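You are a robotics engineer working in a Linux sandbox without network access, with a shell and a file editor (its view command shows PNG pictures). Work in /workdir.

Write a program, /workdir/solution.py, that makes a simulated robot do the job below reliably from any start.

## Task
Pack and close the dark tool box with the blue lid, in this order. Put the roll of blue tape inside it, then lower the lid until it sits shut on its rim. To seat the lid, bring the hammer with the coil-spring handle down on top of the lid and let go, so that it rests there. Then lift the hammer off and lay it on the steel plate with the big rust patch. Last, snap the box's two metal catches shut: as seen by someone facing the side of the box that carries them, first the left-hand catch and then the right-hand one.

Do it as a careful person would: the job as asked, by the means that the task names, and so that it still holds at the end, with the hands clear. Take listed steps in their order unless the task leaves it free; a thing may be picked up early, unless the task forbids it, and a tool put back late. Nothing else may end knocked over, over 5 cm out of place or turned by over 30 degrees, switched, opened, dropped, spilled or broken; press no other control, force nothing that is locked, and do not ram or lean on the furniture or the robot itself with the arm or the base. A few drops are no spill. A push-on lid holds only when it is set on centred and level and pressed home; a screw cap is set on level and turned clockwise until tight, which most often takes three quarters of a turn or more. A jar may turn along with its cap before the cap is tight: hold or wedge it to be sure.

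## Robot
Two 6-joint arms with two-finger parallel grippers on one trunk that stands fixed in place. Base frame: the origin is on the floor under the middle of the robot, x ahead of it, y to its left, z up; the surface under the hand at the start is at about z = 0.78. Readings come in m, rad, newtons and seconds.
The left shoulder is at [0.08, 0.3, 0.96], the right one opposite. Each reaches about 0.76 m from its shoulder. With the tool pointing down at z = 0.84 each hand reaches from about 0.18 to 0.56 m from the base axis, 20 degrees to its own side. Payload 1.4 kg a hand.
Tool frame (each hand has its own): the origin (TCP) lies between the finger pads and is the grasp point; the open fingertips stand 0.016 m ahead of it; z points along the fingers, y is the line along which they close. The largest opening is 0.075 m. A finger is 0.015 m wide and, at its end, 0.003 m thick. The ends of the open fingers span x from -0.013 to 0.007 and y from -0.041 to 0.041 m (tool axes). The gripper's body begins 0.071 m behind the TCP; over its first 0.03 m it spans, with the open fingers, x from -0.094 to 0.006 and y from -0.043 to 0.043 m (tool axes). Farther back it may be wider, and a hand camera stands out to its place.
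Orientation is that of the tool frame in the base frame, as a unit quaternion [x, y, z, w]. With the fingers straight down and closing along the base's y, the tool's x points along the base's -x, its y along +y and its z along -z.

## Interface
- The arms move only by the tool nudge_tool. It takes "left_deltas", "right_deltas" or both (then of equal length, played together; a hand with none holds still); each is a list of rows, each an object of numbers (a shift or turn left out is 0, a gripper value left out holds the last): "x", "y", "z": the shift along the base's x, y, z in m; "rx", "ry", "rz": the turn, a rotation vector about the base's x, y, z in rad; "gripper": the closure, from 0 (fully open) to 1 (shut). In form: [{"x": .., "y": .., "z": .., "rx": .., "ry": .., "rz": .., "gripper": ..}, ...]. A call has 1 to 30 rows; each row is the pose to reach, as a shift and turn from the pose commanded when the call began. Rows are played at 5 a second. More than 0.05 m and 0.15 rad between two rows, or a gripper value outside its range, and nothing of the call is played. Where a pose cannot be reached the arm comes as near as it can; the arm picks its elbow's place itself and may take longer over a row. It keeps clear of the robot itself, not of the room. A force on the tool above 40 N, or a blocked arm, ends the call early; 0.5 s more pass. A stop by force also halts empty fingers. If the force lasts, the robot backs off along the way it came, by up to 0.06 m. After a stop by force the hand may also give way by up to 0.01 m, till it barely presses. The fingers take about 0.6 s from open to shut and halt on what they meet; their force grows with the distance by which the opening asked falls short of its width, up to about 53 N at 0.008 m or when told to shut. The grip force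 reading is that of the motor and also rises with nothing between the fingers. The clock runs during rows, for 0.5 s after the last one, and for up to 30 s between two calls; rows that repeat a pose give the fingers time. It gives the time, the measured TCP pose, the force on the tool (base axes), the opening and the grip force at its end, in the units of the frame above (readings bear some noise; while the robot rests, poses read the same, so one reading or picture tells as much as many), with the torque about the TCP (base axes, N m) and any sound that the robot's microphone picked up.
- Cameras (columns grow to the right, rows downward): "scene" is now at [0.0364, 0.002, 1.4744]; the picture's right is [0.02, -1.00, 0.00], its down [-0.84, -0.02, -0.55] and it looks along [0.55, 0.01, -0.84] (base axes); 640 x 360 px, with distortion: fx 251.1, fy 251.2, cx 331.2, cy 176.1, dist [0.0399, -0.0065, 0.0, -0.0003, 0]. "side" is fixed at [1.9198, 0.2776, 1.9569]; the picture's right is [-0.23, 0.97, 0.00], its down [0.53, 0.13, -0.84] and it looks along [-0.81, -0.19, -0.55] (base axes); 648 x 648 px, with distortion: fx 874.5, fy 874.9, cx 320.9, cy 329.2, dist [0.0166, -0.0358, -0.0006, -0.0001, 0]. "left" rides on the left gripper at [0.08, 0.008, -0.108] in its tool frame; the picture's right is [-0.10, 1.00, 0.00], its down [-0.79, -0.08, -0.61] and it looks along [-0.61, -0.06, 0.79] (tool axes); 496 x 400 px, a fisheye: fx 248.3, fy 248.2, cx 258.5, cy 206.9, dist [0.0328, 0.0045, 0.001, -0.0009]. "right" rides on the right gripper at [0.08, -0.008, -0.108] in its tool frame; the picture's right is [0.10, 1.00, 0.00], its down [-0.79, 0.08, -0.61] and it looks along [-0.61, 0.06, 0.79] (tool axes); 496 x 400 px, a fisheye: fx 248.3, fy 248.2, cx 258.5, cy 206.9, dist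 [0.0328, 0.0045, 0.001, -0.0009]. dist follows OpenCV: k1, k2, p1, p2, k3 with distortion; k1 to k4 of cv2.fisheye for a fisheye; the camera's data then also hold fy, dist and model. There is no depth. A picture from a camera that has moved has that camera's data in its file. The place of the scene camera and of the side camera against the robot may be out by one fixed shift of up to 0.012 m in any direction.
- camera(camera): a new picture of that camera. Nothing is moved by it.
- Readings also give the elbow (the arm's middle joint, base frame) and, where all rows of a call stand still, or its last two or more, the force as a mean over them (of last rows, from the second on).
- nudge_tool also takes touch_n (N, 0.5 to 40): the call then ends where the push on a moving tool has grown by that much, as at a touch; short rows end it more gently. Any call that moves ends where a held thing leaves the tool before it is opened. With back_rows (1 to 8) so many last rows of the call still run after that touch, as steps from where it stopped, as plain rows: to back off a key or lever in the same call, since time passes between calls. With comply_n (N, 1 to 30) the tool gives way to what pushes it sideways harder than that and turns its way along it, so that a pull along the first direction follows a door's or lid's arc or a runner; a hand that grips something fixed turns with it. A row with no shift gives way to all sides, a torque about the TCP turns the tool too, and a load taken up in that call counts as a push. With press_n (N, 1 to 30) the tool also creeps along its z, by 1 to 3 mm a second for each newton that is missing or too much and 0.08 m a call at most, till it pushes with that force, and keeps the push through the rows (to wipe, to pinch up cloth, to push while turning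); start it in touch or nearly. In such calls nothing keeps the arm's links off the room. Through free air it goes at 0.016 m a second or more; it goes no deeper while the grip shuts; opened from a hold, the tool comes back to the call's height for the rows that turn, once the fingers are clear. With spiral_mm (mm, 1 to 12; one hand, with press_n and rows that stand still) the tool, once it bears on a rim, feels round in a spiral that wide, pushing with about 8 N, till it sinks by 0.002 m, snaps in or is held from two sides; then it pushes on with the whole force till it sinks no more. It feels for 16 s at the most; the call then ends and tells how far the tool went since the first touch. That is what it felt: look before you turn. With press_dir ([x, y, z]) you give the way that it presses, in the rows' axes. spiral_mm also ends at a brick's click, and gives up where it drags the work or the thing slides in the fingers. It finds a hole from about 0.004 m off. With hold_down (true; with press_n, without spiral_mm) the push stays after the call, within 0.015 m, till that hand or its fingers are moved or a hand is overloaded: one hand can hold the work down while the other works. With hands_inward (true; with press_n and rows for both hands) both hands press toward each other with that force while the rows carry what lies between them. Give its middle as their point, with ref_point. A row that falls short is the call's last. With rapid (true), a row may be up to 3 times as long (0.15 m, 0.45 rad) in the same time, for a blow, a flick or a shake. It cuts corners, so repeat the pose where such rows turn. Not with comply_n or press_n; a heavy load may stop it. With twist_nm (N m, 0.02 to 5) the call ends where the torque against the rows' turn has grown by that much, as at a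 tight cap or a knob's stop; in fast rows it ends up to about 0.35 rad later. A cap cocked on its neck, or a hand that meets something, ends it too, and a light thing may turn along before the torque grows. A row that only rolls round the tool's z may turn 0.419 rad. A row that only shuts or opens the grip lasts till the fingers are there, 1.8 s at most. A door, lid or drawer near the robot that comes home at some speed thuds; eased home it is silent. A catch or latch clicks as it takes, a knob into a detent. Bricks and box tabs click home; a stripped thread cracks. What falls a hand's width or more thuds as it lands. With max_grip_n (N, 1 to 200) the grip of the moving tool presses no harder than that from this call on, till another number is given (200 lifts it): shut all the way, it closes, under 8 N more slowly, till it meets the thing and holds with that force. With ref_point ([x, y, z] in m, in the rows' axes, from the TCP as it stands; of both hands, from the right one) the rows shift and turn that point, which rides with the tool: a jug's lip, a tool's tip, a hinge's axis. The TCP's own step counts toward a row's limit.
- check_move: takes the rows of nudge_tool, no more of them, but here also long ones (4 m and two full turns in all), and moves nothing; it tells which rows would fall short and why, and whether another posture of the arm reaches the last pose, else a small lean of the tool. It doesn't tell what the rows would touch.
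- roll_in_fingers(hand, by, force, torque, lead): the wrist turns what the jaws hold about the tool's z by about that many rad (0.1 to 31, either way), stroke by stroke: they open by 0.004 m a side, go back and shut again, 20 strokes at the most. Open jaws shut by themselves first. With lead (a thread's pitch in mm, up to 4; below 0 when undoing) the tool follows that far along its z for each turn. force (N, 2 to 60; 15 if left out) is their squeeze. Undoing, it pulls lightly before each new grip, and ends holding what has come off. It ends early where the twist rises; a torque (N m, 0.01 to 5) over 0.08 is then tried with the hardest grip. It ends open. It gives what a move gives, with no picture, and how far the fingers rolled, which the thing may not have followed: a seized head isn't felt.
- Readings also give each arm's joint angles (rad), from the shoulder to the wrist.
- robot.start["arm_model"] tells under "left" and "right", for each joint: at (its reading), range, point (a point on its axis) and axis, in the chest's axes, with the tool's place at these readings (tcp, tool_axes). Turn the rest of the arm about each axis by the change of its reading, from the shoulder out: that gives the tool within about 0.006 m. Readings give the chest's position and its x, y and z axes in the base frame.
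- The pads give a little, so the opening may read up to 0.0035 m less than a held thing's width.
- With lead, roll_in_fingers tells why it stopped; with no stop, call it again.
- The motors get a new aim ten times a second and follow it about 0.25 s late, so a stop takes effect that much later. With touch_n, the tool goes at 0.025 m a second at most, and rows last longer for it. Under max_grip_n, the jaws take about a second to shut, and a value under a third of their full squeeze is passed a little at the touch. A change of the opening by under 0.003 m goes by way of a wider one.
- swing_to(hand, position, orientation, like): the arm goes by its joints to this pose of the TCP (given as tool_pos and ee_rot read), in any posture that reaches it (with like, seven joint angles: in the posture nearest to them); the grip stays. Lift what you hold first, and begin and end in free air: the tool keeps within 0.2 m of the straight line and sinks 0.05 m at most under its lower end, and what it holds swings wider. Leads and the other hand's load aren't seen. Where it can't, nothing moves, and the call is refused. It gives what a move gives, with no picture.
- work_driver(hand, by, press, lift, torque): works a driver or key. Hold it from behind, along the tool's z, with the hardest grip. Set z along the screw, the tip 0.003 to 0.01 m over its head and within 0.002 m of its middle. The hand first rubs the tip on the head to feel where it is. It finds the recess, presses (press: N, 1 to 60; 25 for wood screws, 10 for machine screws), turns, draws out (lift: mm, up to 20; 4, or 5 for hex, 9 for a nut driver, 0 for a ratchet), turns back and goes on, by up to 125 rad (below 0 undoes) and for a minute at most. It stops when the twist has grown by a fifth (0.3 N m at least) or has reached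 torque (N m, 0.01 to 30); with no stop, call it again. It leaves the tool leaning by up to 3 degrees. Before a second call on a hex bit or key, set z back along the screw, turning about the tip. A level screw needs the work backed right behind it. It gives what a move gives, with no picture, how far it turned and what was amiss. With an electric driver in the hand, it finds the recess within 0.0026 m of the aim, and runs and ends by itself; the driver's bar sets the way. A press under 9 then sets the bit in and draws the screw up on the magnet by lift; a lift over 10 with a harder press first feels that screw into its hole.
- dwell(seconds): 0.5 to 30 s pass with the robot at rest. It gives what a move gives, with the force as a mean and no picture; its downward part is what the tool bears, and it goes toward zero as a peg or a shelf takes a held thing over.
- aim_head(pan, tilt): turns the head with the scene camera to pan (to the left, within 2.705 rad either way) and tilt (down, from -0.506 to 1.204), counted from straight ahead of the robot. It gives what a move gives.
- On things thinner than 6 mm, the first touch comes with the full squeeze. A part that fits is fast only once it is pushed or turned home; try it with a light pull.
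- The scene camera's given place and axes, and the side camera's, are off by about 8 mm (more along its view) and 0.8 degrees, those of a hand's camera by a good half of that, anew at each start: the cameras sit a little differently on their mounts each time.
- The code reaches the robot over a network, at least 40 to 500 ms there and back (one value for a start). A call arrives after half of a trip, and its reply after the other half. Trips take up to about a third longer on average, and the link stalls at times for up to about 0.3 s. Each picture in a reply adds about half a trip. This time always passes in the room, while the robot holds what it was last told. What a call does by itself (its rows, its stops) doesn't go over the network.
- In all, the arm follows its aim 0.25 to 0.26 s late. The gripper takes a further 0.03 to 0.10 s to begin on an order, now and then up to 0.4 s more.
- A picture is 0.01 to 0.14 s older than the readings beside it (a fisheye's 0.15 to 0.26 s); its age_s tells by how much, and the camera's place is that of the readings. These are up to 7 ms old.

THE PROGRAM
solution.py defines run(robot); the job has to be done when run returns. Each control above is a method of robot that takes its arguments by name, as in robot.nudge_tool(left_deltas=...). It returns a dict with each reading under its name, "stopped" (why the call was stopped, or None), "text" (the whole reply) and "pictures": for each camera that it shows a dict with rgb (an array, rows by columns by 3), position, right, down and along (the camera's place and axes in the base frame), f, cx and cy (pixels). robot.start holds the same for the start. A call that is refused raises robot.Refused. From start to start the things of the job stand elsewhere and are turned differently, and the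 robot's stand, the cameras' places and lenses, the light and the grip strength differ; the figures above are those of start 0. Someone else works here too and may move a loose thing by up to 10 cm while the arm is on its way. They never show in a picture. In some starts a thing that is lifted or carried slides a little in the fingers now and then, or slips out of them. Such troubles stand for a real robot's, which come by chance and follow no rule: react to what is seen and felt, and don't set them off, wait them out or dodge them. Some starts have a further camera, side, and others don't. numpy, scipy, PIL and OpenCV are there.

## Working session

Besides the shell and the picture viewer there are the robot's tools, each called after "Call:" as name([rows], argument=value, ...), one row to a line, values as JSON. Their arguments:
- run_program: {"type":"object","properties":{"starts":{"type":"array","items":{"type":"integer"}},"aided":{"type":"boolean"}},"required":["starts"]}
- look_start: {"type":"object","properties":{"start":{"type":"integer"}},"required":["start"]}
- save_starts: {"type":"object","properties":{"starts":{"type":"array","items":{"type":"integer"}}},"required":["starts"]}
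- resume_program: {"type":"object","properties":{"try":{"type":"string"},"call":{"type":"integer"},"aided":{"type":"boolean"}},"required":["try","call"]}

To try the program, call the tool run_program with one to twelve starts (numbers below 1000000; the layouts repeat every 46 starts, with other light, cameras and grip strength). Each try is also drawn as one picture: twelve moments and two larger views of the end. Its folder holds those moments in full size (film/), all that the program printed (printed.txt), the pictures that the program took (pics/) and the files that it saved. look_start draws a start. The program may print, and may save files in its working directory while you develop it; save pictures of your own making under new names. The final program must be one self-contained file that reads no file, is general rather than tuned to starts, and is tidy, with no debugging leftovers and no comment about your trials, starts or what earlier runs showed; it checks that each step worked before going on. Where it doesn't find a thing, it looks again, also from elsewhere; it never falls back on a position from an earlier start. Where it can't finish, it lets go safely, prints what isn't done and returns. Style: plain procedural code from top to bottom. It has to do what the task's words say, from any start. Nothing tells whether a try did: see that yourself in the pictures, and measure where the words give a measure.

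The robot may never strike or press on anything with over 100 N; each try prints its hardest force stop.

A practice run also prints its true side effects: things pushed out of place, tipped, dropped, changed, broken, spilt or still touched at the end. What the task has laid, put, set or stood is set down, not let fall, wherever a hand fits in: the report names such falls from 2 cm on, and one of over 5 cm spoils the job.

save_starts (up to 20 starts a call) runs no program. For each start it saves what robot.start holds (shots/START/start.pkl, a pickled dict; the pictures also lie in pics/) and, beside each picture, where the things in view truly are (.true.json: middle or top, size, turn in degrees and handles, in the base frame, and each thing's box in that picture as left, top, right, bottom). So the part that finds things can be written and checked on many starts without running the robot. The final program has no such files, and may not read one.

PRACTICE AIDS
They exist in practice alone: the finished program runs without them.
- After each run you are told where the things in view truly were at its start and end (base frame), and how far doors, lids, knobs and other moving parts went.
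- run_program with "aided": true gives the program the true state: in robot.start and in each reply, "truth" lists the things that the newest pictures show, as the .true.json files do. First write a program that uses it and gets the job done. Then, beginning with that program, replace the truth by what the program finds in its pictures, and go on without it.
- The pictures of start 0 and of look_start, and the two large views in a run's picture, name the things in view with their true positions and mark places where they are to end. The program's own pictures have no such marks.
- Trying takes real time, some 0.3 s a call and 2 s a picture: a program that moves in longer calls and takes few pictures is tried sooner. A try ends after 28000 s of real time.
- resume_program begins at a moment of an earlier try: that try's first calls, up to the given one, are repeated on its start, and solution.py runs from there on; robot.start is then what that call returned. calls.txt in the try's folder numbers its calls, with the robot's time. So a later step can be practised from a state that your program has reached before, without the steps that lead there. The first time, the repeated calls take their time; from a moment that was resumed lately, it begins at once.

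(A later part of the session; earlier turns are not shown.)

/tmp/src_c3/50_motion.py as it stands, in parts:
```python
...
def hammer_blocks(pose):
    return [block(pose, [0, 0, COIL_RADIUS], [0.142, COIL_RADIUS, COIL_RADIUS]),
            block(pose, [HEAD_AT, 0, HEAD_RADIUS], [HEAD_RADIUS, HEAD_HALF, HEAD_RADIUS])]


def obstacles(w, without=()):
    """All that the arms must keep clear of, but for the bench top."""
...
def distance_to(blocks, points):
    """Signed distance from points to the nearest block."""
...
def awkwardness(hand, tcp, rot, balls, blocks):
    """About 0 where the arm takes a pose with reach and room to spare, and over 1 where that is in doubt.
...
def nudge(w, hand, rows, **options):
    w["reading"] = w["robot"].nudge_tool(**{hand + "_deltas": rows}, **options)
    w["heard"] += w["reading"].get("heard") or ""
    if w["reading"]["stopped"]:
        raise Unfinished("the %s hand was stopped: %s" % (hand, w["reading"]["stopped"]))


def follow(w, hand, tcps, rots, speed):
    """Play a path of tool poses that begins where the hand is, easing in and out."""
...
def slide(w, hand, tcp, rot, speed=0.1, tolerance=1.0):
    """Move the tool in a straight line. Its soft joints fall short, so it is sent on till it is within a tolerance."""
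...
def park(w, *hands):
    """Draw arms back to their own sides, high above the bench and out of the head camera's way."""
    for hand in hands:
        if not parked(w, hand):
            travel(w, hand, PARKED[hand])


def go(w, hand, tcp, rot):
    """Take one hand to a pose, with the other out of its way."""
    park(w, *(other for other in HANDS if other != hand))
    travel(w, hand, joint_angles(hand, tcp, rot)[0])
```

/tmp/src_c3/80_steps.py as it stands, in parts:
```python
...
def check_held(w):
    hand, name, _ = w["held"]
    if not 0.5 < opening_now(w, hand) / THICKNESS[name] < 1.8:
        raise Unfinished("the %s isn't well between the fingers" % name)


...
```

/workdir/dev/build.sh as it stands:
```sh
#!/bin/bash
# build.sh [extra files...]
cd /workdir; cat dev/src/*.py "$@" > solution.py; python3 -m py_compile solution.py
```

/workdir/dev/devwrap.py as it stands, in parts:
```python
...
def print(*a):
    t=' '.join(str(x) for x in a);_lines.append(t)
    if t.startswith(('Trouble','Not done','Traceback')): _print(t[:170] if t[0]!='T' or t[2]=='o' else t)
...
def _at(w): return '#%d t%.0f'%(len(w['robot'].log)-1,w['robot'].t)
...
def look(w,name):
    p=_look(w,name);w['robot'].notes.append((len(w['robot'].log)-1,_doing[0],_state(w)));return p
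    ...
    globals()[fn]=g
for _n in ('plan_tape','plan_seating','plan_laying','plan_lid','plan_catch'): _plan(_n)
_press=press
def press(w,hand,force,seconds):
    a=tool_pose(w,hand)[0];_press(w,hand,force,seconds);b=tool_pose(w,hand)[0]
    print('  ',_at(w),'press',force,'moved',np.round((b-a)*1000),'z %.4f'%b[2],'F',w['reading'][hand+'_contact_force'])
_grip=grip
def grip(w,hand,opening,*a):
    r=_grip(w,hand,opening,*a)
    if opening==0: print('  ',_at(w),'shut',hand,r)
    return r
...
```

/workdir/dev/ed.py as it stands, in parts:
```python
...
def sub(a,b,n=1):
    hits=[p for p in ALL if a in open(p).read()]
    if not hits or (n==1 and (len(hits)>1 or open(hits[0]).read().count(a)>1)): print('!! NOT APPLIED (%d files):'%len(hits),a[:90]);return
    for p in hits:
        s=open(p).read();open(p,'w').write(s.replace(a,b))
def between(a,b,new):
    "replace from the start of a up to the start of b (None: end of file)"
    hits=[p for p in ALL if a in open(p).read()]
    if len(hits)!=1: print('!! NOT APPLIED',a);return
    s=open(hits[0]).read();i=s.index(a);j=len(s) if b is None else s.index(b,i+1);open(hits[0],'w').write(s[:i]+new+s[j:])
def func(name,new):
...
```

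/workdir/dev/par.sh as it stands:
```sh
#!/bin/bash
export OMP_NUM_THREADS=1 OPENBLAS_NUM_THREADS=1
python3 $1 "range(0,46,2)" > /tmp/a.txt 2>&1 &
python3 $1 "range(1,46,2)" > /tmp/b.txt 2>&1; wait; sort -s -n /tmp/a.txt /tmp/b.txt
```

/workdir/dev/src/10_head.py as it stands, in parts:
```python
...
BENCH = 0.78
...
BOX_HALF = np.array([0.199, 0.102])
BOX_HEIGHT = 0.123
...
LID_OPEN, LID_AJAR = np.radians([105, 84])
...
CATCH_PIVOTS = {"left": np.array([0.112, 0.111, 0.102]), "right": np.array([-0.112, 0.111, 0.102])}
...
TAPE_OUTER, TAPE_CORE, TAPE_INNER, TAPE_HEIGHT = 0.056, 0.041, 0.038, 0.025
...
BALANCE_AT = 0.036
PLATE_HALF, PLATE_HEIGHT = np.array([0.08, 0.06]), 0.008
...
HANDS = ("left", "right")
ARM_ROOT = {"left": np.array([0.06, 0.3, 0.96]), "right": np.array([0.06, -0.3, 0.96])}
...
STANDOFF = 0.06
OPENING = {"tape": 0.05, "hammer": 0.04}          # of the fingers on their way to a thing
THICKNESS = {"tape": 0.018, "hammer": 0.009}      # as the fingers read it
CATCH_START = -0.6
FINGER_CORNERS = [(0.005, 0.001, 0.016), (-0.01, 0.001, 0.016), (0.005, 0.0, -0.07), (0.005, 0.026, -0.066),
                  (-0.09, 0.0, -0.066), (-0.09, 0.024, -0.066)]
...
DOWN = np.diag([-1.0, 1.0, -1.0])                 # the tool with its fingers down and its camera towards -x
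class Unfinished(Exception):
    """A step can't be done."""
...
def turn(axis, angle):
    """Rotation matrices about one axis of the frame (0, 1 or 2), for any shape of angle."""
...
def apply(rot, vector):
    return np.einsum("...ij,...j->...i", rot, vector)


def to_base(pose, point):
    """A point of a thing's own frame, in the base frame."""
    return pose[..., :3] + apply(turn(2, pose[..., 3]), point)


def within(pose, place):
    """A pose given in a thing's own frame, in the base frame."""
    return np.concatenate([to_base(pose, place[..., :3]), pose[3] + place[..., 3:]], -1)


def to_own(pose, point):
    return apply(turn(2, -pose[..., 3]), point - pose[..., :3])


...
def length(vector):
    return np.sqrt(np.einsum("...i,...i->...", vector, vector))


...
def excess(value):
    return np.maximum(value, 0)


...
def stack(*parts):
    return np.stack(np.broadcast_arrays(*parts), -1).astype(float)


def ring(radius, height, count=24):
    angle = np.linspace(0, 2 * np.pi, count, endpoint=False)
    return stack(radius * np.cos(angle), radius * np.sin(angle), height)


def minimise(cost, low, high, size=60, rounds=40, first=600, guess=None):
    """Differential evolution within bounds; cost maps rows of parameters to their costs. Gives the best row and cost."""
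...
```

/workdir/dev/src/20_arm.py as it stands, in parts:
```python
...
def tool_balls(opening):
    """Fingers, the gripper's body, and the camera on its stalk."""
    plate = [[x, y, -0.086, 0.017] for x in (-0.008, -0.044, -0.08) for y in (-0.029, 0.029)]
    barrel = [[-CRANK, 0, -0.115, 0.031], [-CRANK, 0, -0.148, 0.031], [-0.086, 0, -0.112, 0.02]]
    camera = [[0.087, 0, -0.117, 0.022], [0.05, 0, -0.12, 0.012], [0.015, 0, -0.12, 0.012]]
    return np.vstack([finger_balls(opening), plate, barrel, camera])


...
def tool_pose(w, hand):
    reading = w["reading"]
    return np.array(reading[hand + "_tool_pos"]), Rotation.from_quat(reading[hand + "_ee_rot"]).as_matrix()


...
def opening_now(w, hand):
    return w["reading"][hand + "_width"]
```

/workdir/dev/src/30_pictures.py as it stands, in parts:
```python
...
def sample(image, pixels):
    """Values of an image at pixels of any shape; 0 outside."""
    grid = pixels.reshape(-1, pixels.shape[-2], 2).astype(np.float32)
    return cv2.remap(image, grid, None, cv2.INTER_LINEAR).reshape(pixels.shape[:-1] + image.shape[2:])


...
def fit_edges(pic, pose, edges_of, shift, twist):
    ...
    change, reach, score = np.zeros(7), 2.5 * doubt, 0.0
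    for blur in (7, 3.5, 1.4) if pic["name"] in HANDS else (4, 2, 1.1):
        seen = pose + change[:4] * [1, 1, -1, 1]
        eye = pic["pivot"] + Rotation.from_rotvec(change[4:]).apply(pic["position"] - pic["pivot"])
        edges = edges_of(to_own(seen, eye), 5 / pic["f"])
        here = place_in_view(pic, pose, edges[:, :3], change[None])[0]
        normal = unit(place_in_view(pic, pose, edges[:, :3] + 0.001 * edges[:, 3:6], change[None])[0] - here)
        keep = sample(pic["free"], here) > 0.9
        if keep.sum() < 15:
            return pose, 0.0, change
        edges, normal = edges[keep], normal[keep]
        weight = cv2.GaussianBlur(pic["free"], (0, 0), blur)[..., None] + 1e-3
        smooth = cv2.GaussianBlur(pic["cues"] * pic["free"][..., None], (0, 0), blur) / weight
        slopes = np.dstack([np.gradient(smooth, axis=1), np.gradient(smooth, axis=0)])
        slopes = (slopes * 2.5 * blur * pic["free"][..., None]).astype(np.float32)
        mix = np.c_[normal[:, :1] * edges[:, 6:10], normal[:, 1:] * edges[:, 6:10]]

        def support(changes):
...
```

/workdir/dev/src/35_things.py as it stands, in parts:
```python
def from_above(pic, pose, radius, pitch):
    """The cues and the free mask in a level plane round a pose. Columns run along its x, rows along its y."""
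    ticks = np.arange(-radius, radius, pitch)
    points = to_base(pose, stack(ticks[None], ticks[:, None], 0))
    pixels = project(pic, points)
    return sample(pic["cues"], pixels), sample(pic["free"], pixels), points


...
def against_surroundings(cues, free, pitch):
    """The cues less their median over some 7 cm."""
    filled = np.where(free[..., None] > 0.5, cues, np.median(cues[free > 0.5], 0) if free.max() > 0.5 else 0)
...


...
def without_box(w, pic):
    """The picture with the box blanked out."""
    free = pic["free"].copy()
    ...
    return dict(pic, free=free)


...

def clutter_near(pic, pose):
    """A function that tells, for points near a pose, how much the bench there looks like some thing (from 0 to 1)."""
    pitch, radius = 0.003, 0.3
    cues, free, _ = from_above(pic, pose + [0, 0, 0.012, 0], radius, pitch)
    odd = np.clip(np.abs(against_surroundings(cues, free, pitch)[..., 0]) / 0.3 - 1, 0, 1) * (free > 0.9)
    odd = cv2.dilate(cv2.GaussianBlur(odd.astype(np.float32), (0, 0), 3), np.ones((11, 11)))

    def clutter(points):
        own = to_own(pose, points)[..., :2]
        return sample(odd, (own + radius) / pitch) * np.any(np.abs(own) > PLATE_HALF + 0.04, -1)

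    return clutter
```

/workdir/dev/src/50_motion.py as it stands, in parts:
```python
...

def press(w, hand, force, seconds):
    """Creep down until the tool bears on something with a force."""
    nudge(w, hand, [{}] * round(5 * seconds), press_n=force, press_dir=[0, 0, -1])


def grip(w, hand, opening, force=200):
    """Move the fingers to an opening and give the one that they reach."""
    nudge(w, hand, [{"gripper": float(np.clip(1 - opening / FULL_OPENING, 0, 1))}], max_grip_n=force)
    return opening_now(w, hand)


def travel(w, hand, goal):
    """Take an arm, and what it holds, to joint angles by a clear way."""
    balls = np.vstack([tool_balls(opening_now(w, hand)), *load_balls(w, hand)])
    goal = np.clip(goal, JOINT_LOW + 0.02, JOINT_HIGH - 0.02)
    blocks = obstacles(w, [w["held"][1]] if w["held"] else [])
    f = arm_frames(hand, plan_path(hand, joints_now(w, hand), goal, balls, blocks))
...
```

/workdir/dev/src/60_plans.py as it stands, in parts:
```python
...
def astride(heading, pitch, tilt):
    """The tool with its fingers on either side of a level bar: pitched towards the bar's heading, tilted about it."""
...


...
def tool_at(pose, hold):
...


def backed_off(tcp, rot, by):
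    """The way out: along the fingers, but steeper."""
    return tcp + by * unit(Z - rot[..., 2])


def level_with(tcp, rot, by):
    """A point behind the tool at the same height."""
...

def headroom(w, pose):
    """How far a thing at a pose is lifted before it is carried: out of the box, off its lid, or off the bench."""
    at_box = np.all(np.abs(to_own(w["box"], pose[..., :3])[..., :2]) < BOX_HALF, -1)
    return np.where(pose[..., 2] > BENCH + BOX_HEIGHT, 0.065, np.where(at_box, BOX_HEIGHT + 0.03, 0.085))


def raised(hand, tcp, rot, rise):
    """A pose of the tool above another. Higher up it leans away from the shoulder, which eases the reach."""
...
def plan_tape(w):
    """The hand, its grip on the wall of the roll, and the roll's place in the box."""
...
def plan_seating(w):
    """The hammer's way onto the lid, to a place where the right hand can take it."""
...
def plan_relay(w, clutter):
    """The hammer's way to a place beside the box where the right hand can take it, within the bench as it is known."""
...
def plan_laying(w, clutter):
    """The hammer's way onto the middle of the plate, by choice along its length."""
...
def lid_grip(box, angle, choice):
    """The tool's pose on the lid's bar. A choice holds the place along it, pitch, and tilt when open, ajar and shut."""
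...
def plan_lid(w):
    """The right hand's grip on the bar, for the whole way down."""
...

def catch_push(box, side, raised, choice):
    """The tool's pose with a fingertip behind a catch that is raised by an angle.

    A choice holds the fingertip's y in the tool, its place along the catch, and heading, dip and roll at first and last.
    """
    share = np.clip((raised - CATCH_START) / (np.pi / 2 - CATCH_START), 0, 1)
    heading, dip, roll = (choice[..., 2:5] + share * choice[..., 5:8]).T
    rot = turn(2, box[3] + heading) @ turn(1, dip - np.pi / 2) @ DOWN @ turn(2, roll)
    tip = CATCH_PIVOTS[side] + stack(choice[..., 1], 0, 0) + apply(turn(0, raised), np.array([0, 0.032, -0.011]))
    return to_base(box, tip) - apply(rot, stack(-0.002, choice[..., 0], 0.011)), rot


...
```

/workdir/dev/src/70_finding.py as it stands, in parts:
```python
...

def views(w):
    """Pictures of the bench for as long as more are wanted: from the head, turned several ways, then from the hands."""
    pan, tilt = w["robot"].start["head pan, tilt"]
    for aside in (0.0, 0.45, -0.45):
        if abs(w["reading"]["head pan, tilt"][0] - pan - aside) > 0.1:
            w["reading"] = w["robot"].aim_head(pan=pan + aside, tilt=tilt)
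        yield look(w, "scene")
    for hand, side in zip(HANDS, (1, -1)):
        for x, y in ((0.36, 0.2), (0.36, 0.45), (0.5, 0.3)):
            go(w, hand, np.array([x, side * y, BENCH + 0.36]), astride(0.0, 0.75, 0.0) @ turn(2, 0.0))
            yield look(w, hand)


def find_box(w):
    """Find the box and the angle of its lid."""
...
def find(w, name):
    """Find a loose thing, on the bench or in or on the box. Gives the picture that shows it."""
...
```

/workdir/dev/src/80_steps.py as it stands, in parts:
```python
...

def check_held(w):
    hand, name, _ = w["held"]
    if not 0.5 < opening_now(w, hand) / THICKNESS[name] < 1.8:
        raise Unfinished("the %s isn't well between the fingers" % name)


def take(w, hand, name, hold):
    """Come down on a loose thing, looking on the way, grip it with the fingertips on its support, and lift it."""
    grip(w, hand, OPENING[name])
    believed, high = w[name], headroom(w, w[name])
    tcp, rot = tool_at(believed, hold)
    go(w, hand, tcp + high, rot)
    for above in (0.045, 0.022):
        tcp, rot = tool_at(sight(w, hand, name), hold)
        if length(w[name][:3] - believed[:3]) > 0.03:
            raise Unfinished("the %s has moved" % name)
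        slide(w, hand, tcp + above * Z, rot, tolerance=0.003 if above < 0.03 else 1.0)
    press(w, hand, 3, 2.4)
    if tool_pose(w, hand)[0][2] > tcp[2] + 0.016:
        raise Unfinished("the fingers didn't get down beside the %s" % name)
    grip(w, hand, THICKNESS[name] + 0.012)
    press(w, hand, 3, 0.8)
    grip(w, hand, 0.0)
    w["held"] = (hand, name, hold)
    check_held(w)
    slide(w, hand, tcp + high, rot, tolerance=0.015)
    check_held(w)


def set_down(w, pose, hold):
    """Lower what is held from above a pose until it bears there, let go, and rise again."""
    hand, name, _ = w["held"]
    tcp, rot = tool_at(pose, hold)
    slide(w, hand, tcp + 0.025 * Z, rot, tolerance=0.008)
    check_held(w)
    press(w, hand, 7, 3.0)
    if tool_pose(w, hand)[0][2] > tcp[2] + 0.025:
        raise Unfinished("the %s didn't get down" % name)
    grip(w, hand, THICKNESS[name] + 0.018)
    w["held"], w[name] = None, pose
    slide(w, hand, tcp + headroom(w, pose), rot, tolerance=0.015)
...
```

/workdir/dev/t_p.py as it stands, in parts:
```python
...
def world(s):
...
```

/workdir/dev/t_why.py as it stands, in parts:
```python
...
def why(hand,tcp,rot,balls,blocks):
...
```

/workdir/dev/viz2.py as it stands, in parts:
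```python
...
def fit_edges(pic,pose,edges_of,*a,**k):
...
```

View /workdir/dev/m0.png

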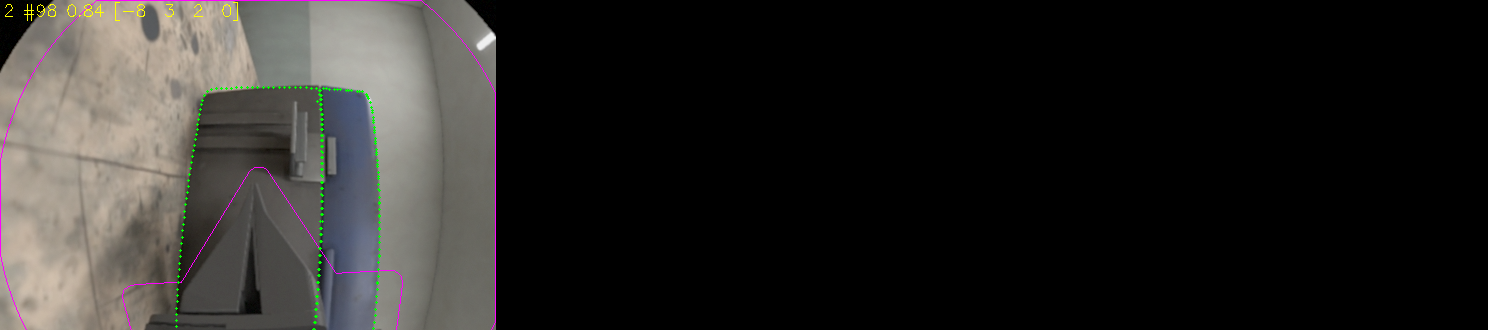

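```bash
cd /workdir; cat > /tmp/e.py <<'E'
exec(open('/workdir/dev/ed.py').read())
sub('CATCH_START = -0.6\n','CATCH_STROKE = np.array([[24, -24], [24, -6], [20, 8], [15, 18], [10, 24], [5, 27], [0, 28]]) / 1000   # out and up from its pivot\n')
between('def catch_push(',None,'''def catch_push(box, side, stage, choice):
    """The tool's pose with a fingertip at a stage of the stroke that flips a catch up.

    A choice holds the fingertip's y in the tool, its place along the catch, and heading, dip and roll with their changes.
    """
    heading, dip, roll = (choice[..., 2:5] + stage / (len(CATCH_STROKE) - 1) * choice[..., 5:8]).T
    rot = turn(2, box[3] + heading) @ turn(1, dip - np.pi / 2) @ DOWN @ turn(2, roll)
    tip = CATCH_PIVOTS[side] + stack(choice[..., 1], *CATCH_STROKE[stage])
    return to_base(box, tip) - apply(rot, stack(-0.002, choice[..., 0], 0.011)), rot


def plan_catch(w, side):
    """How the left hand flips a catch up: with shut fingers, or with one open finger where it must keep off the wall."""
    before = obstacles(w)
    after = obstacles({**w, "open catches": [other for other in w["open catches"] if other != side]})
    stations = [(0, STANDOFF, before), (0, 0, before), (2, 0, after), (4, 0, after)]

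    def cost(choices):
        costs = []
        for stage, back, blocks in stations:
            tcp, rot = catch_push(w["box"], side, stage, choices)
            costs.append(awkwardness("left", level_with(tcp, rot, back), rot, tool_balls(2 * abs(finger)), blocks))
        steep = np.arctan2(np.tan(choices[:, 3]), -np.sin(choices[:, 2]))
        return (np.max(costs, 0) + 2 * excess(steep - 0.45) + 0.3 * (1 + np.sin(choices[:, 2]))
                + 20 * np.abs(choices[:, 1]) + 0.5 * np.sum(choices[:, 5:] ** 2, -1) + 10 * abs(finger))

    plans = []
    for finger in (0.0, 0.036, -0.036):
        if not plans or plans[0][1] > 0.9:
            low, high = [finger, -0.012, -1.7, -0.1, -2.0, -0.3, -0.3, -0.8], [finger, 0.0, 0.0, 0.7, 2.0, 0.3, 0.3, 0.8]
            plans.append(minimise(cost, low, high, 50, 60, 1200))
    return min(plans, key=lambda plan: plan[1])
''')
sub('''        if keep.sum() < 15:
            return pose, 0.0, change''','''        if keep.sum() < 25:
            return pose, 0.0, change''')
func('fit_box','''
def fit_box(pic, pose, lid, shift=0.018):
    return fit_edges(pic, pose, partial(box_edges, lid=lid), shift, 0.04)
''')
func('sight','''
def sight(w, hand, name, shift=0.018):
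    """Look with a hand's camera at a thing whose place is known to within a shift. Gives the pose to aim that hand at."""
    pic, believed = look(w, hand), w[name]
    on_box = over_box(w, believed, 0.02)
    if not on_box:
        pic = without_box(w, pic)
    edges_of, twist, enough = {"box": (partial(box_edges, lid=w["lid"]), 0.04, 0.45),
                               "tape": (tape_edges, 1e-4, 0.5),
                               "hammer": (partial(hammer_edges, on_box=on_box), 0.06, 0.55),
                               "plate": (plate_edges, 0.1, 0.6)}[name]
    guess = believed
    for _ in range(3):
        pose, score, _ = fit_edges(pic, guess, edges_of, shift, twist)
        last, guess = guess, np.r_[pose[:2], believed[2], pose[3]]
        if length(guess[:2] - last[:2]) < 1.3 * shift:
            break
    if score == 0 and w["held"] is not None:
        return believed                           # hidden by what the hand holds; it is looked at again afterwards
    if score < enough or length(guess[:2] - believed[:2]) > 0.055:
        raise Unfinished("the %s isn't where it was" % name)
    w[name] = guess
    return pose
''')
func('headroom','''
def over_box(w, pose, margin=0.0):
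    return np.all(np.abs(to_own(w["box"], pose[..., :3])[..., :2]) < BOX_HALF + margin, -1)


def headroom(w, pose):
    """How far a thing at a pose is lifted before it is carried: off the lid, out of the box, or off the bench."""
    return np.where(pose[..., 2] > BENCH + BOX_HEIGHT, 0.065, np.where(over_box(w, pose), BOX_HEIGHT + 0.03, 0.085))


def poised(w, hand, pose, hold):
    """The tool's pose at full headroom over a hold on a thing."""
    return raised(hand, *tool_at(pose, hold), headroom(w, pose))
''')
func('press','''
def press(w, hand, force, seconds):
    """Creep down for a time, with no more than a force. Gives the tool's height then."""
    nudge(w, hand, [{}] * round(5 * seconds), press_n=force, press_dir=[0, 0, -1])
    return tool_pose(w, hand)[0][2]


def touch_down(w, hand, force, expected):
    """Sink until the tool bears on something. Gives how far above the expected height that is."""
    height = press(w, hand, force, 1.6)
    while height > expected - 0.03:
        before, height = height, press(w, hand, force, 1.0)
        if before - height < 0.002:
            break
    return height - expected
''')
func('views','''
def views(w):
    """Pictures of the bench for as long as more are wanted: from the head, turned several ways, then from the hands."""
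    pan, tilt = w["robot"].start["head pan, tilt"]
    for aside in (0.0, 0.45, -0.45):
        if abs(w["reading"]["head pan, tilt"][0] - pan - aside) > 0.1:
            w["reading"] = w["robot"].aim_head(pan=pan + aside, tilt=tilt)
        yield look(w, "scene")
    for hand, side in zip(HANDS, (1, -1)):
        for x, y in ((0.36, 0.2), (0.36, 0.45), (0.5, 0.3)):
            go(w, hand, np.array([x, side * y, BENCH + 0.36]), astride(0.0, 0.75, 0.0))
            yield look(w, hand)
''')
between('def check_held(',None,'''def check_held(w):
    hand, name, _ = w["held"]
    if not 0.5 < opening_now(w, hand) / THICKNESS[name] < 1.7:
        raise Unfinished("the %s isn't well between the fingers" % name)


def take(w, hand, name, hold):
    """Come down on a loose thing, looking on the way, grip it with the fingertips on its support, and lift it."""
    grip(w, hand, OPENING[name])
    go(w, hand, *poised(w, hand, w[name], hold))
    pose = sight(w, hand, name)
    try:
        slide(w, hand, *raised(hand, *tool_at(pose, hold), 0.045), tolerance=0.012)
        pose = sight(w, hand, name, 0.007)
        tcp, rot = tool_at(pose, hold)
        slide(w, hand, tcp + 0.022 * Z, rot, tolerance=0.003)
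        if abs(touch_down(w, hand, 3, tcp[2])) > 0.018:
            raise Unfinished("the fingers didn't get down beside the %s" % name)
        grip(w, hand, THICKNESS[name] + 0.012)
        press(w, hand, 3, 0.8)
        if not 0.5 < grip(w, hand, 0.0) / THICKNESS[name] < 1.7:
            raise Unfinished("the fingers missed the %s" % name)
        w["held"] = (hand, name, hold)
    finally:
        if w["held"] is None:
            grip(w, hand, OPENING[name])
        slide(w, hand, *poised(w, hand, pose, hold), tolerance=0.015)
    check_held(w)


def set_down(w, pose, hold, leeway=0.025):
    """Lower what is held from above a pose until it bears there, let go, and rise again."""
    hand, name, _ = w["held"]
    tcp, rot = tool_at(pose, hold)
    try:
        slide(w, hand, *raised(hand, tcp, rot, 0.055), tolerance=0.012)
        slide(w, hand, tcp + 0.025 * Z, rot, tolerance=0.008)
        if abs(touch_down(w, hand, 7, tcp[2])) > leeway:
            raise Unfinished("the %s didn't come to rest where it should" % name)
        grip(w, hand, THICKNESS[name] + 0.018)
        w["held"], w[name] = None, pose
    finally:
        slide(w, hand, *raised(hand, tcp, rot, 0.045))
        slide(w, hand, *poised(w, hand, pose, hold), tolerance=0.015)


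def move(w, name, support, plan):
    """Take a loose thing to its place in the frame of the box or the plate. Gives the place where it is then seen."""
    _, hand, hold, place, final_hold = plan
    take(w, hand, name, hold)
    go(w, hand, *poised(w, hand, within(w[support], place), final_hold))
    check_held(w)
    set_down(w, within(sight(w, hand, support), place), final_hold)
    sight(w, hand, support)
    pose = sight(w, hand, name)
    park(w, hand)
    return np.r_[to_own(w[support], pose[:3]), pose[3] - w[support][3]]


def recover(w):
    """After a mishap: set what is still held back where it came from, and draw the arms away."""
    if w["held"] is not None:
        hand, name, hold = w["held"]
        if grip(w, hand, 0.0) < 0.003:
            w["held"] = None
        else:
            go(w, hand, *poised(w, hand, w[name], hold))
            set_down(w, w[name], hold, np.inf)
    park(w, *HANDS)


# ---------------------------------------------------------------- the job

def pack_tape(w):
    find_box(w)
    find(w, "tape")
    if not over_box(w, w["tape"]):
        w["bench"] = to_base(w["tape"], ring(TAPE_OUTER, 0))
        place = move(w, "tape", "box", plan_tape(w))
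        if np.any(np.abs(place[:2]) > BOX_HALF - TAPE_OUTER + 0.025):
            raise Unfinished("the tape isn't in the box")


def swing_lid(w, box, choice, start, end, speed):
    tcps, rots = zip(*(lid_grip(box, angle, choice) for angle in np.linspace(start, end, 16)))
    follow(w, "right", np.array(tcps), np.array(rots), speed)


def shut_lid(w):
    """Ease the lid over its dead point with the fingers astride its bar, then grip the bar and lower it to the rim."""
    find_box(w)
    if w["lid"] == 0:
        return
    choice = plan_lid(w)[0]
    grip(w, "right", 0.055)
    tcp, rot = lid_grip(w["box"], w["lid"], choice)
    go(w, "right", tcp - STANDOFF * rot[:, 2], rot)
    box = sight(w, "right", "box")
    tcp, rot = lid_grip(box, w["lid"], choice)
    try:
        slide(w, "right", tcp - 0.03 * rot[:, 2], rot)
        slide(w, "right", tcp, rot, 0.05)
        ajar = min(LID_AJAR, w["lid"] - 0.05)
        swing_lid(w, box, choice, w["lid"], ajar, 0.04)
        w["lid"] = ajar
        if not 0.015 < grip(w, "right", 0.0, 25) < 0.03:
            raise Unfinished("the lid's bar isn't between the fingers")
        for start, end, speed in ((ajar, 0.4, 0.06), (0.4, 0.2, 0.025), (0.2, -0.03, 0.008)):
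            swing_lid(w, box, choice, start, end, speed)
        press(w, "right", 5, 1.2)
        w["lid"] = 0.0
    finally:
        grip(w, "right", 0.045)
        tcp, rot = tool_pose(w, "right")
        slide(w, "right", *backed_off("right", tcp, rot), tolerance=0.02)
    park(w, "right")
    find_box(w)
    if w["lid"] > 0:
        raise Unfinished("the lid isn't shut")


def seat_lid(w):
    """Rest the hammer on the lid. Where one grip won't serve from the bench to the lid, lay it down on the way."""
    find_box(w)
    clutter = clutter_near(without_box(w, find(w, "hammer")), w["box"], w["hammer"])
    plan = plan_seating(w)
    if plan[0] > 1.1:
        relay = plan_relay(w, clutter)
        if relay[0] < plan[0] - 0.5:
            move(w, "hammer", "box", relay)
            find_box(w)
            find(w, "hammer")
            plan = plan_seating(w)
    place = move(w, "hammer", "box", plan)
    if np.any(np.abs(to_base(place, BALANCE_AT * X)[:2]) > BOX_HALF):
        raise Unfinished("the hammer doesn't rest on the lid")


def lay_hammer(w):
    find_box(w)
    find(w, "hammer")
    if length(w["hammer"][:3] - ARM_ROOT["right"]) > 0.6 and not over_box(w, w["hammer"]):
        seat_lid(w)                               # it has come to lie beyond the right hand's reach
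        find(w, "hammer")
    clutter = clutter_near(without_box(w, find(w, "plate")), w["plate"], w["hammer"])
    place = move(w, "hammer", "plate", plan_laying(w, clutter))
    if np.any(np.abs(to_base(place, BALANCE_AT * X)[:2]) > PLATE_HALF - 0.025):
        raise Unfinished("the hammer doesn't lie well on the plate")


def snap_catch(w, side):
    """Put a fingertip under a catch and push it up and in until it clicks."""
    choice = plan_catch(w, side)[0]
    grip(w, "left", 2 * abs(choice[0]), 20)
    tcp, rot = catch_push(w["box"], side, 0, choice)
    go(w, "left", level_with(tcp, rot, STANDOFF), rot)
    box = sight(w, "left", "box")
    tcp, rot = catch_push(box, side, 0, choice)
    w["heard"] = ""
    try:
        slide(w, "left", level_with(tcp, rot, 0.045), rot, tolerance=0.005)
        for stage in range(len(CATCH_STROKE)):
            tcp, rot = catch_push(box, side, stage, choice)
            slide(w, "left", tcp, rot, 0.05, 1.0 if stage else 0.006)
            if "click" in w["heard"] or length(tool_pose(w, "left")[0] - tcp) > 0.025:
                break
    finally:
        slide(w, "left", level_with(tcp, rot, 0.05) + 0.025 * turn(2, box[3])[:, 1], rot, tolerance=0.015)
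    if "click" not in w["heard"]:
        raise Unfinished("the %s catch hasn't taken" % side)
    w["open catches"].remove(side)


def attempt(w, aim, step):
    """Do a step and tell whether it went well."""
    try:
        step(w)
        return True
    except (Unfinished, w["robot"].Refused) as trouble:
        print("Trouble, trying to %s: %s" % (aim, trouble))
        return False


def run(robot):
    w = {"robot": robot, "reading": robot.start, "heard": "", "drift": np.zeros(3), "held": None,
         "bench": np.zeros((0, 3)), "box": None, "lid": LID_OPEN, "open catches": ["left", "right"],
         "tape": None, "hammer": None, "plate": None}
    steps = [("find the tool box", get_bearings), ("put the tape in the box", pack_tape), ("shut the lid", shut_lid),
             ("rest the hammer on the lid", seat_lid), ("lay the hammer on the plate", lay_hammer),
             ("snap the left catch", partial(snap_catch, side="left")),
             ("snap the right catch", partial(snap_catch, side="right")), ("draw the hands clear", recover)]
    for index, (aim, step) in enumerate(steps):
        for _ in range(5):
            if attempt(w, aim, step):
                print("Done:", aim)
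                break
            any(attempt(w, "let go and draw back", recover) for _ in range(3))
        else:
            print("Not done:", "; ".join(aim for aim, _ in steps[index:]))
            return
''')
func('backed_off','''
def backed_off(hand, tcp, rot):
    """The tool's pose once it is drawn out along its fingers, and somewhat upward."""
    return raised(hand, tcp - 0.04 * rot[:, 2], rot, 0.05)
''')
func('clutter_near','''
def clutter_near(pic, pose, hammer):
    """A function that tells, for points near a pose, how much the bench there looks like some thing (from 0 to 1).

    The hammer doesn't count, and nor does what lies right at the pose.
    """
    pitch, radius = 0.003, 0.5
    cues, free, places = from_above(pic, pose + [0, 0, 0.012, 0], radius, pitch)
    odd = np.clip(np.abs(against_surroundings(cues, free, pitch)[..., 0]) / 0.3 - 1, 0, 1) * (free > 0.9)
    odd *= distance_to(hammer_blocks(hammer), places) > 0.02
    odd = cv2.dilate(cv2.GaussianBlur(odd.astype(np.float32), (0, 0), 3), np.ones((11, 11)))

    def clutter(points):
        own = to_own(pose, points)[..., :2]
        return sample(odd, (own + radius) / pitch) * np.any(np.abs(own) > PLATE_HALF + 0.04, -1)

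    return clutter
''')
E
python3 /tmp/e.py
python3 - <<'E'
s=open('/workdir/dev/devwrap.py').read()
s=s.replace("for _n in ('plan_tape',","for _n in ('plan_relay','plan_tape',")
s=s.replace("""def press(w,hand,force,seconds):
    a=tool_pose(w,hand)[0];_press(w,hand,force,seconds);b=tool_pose(w,hand)[0]
    print('  ',_at(w),'press',force,'moved',np.round((b-a)*1000),'z %.4f'%b[2],'F',w['reading'][hand+'_contact_force'])
""","""_td=touch_down
def touch_down(w,hand,force,expected):
    a=tool_pose(w,hand)[0];n=len(w['robot'].log);r=_td(w,hand,force,expected);b=tool_pose(w,hand)[0]
    print('  ',_at(w),'touch',force,'calls',len(w['robot'].log)-n,'moved',np.round((b-a)*1000),'z %.4f'%b[2],'above %.0f'%(r*1000));return r
""")
open('/workdir/dev/devwrap.py','w').write(s)
E
cat > dev/t_c.py <<'E'
import sys; sys.path.insert(0,'/workdir/dev')
from t_why import *
for s in eval(sys.argv[1]):
    w,T=world(s);w['lid']=0;w['tape']=w['hammer']=None;d=plan_catch(w,'left')
    if d[1]>0.7:
        print(s,'%.2f'%d[1],d[0])
        if d[1]>1.3:
            for st in (0,4): print('    ',why('left',*catch_push(w['box'],'left',st,d[0]),tool_balls(2*abs(d[0][0])),obstacles({**w,'open catches':['right']})))
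E
dev/par.sh dev/t_c.py; dev/build.sh dev/devwrap.py
```

```text
     cost 0.97 spare 8 strain 0.00 gap 8 ball 15/28 z [ 0.62 -0.78 -0.09] q [-0.28  1.5   0.6  -0.41 -0.61  0.98]
     cost 0.97 spare 8 strain 0.00 gap 10 ball 20/28 z [ 0.63 -0.77  0.07] q [-0.29  1.48  0.59 -0.58 -0.6   0.52]
     cost 2.82 spare 12 strain 0.00 gap -11 ball 20/28 z [ 0.77 -0.62 -0.15] q [-0.1   1.41  0.67 -0.33 -0.57  0.46]
     cost 2.16 spare 15 strain 0.00 gap -10 ball 18/28 z [ 0.77 -0.63 -0.15] q [-0.12  1.29  0.72 -0.26 -0.56  0.45]
2 1.48 [ 0.   -0.01 -0.67  0.09  0.91  0.01 -0.25 -0.51]
29 3.27 [ 0.   -0.01 -0.32  0.15  0.37 -0.01 -0.01 -0.01]
```

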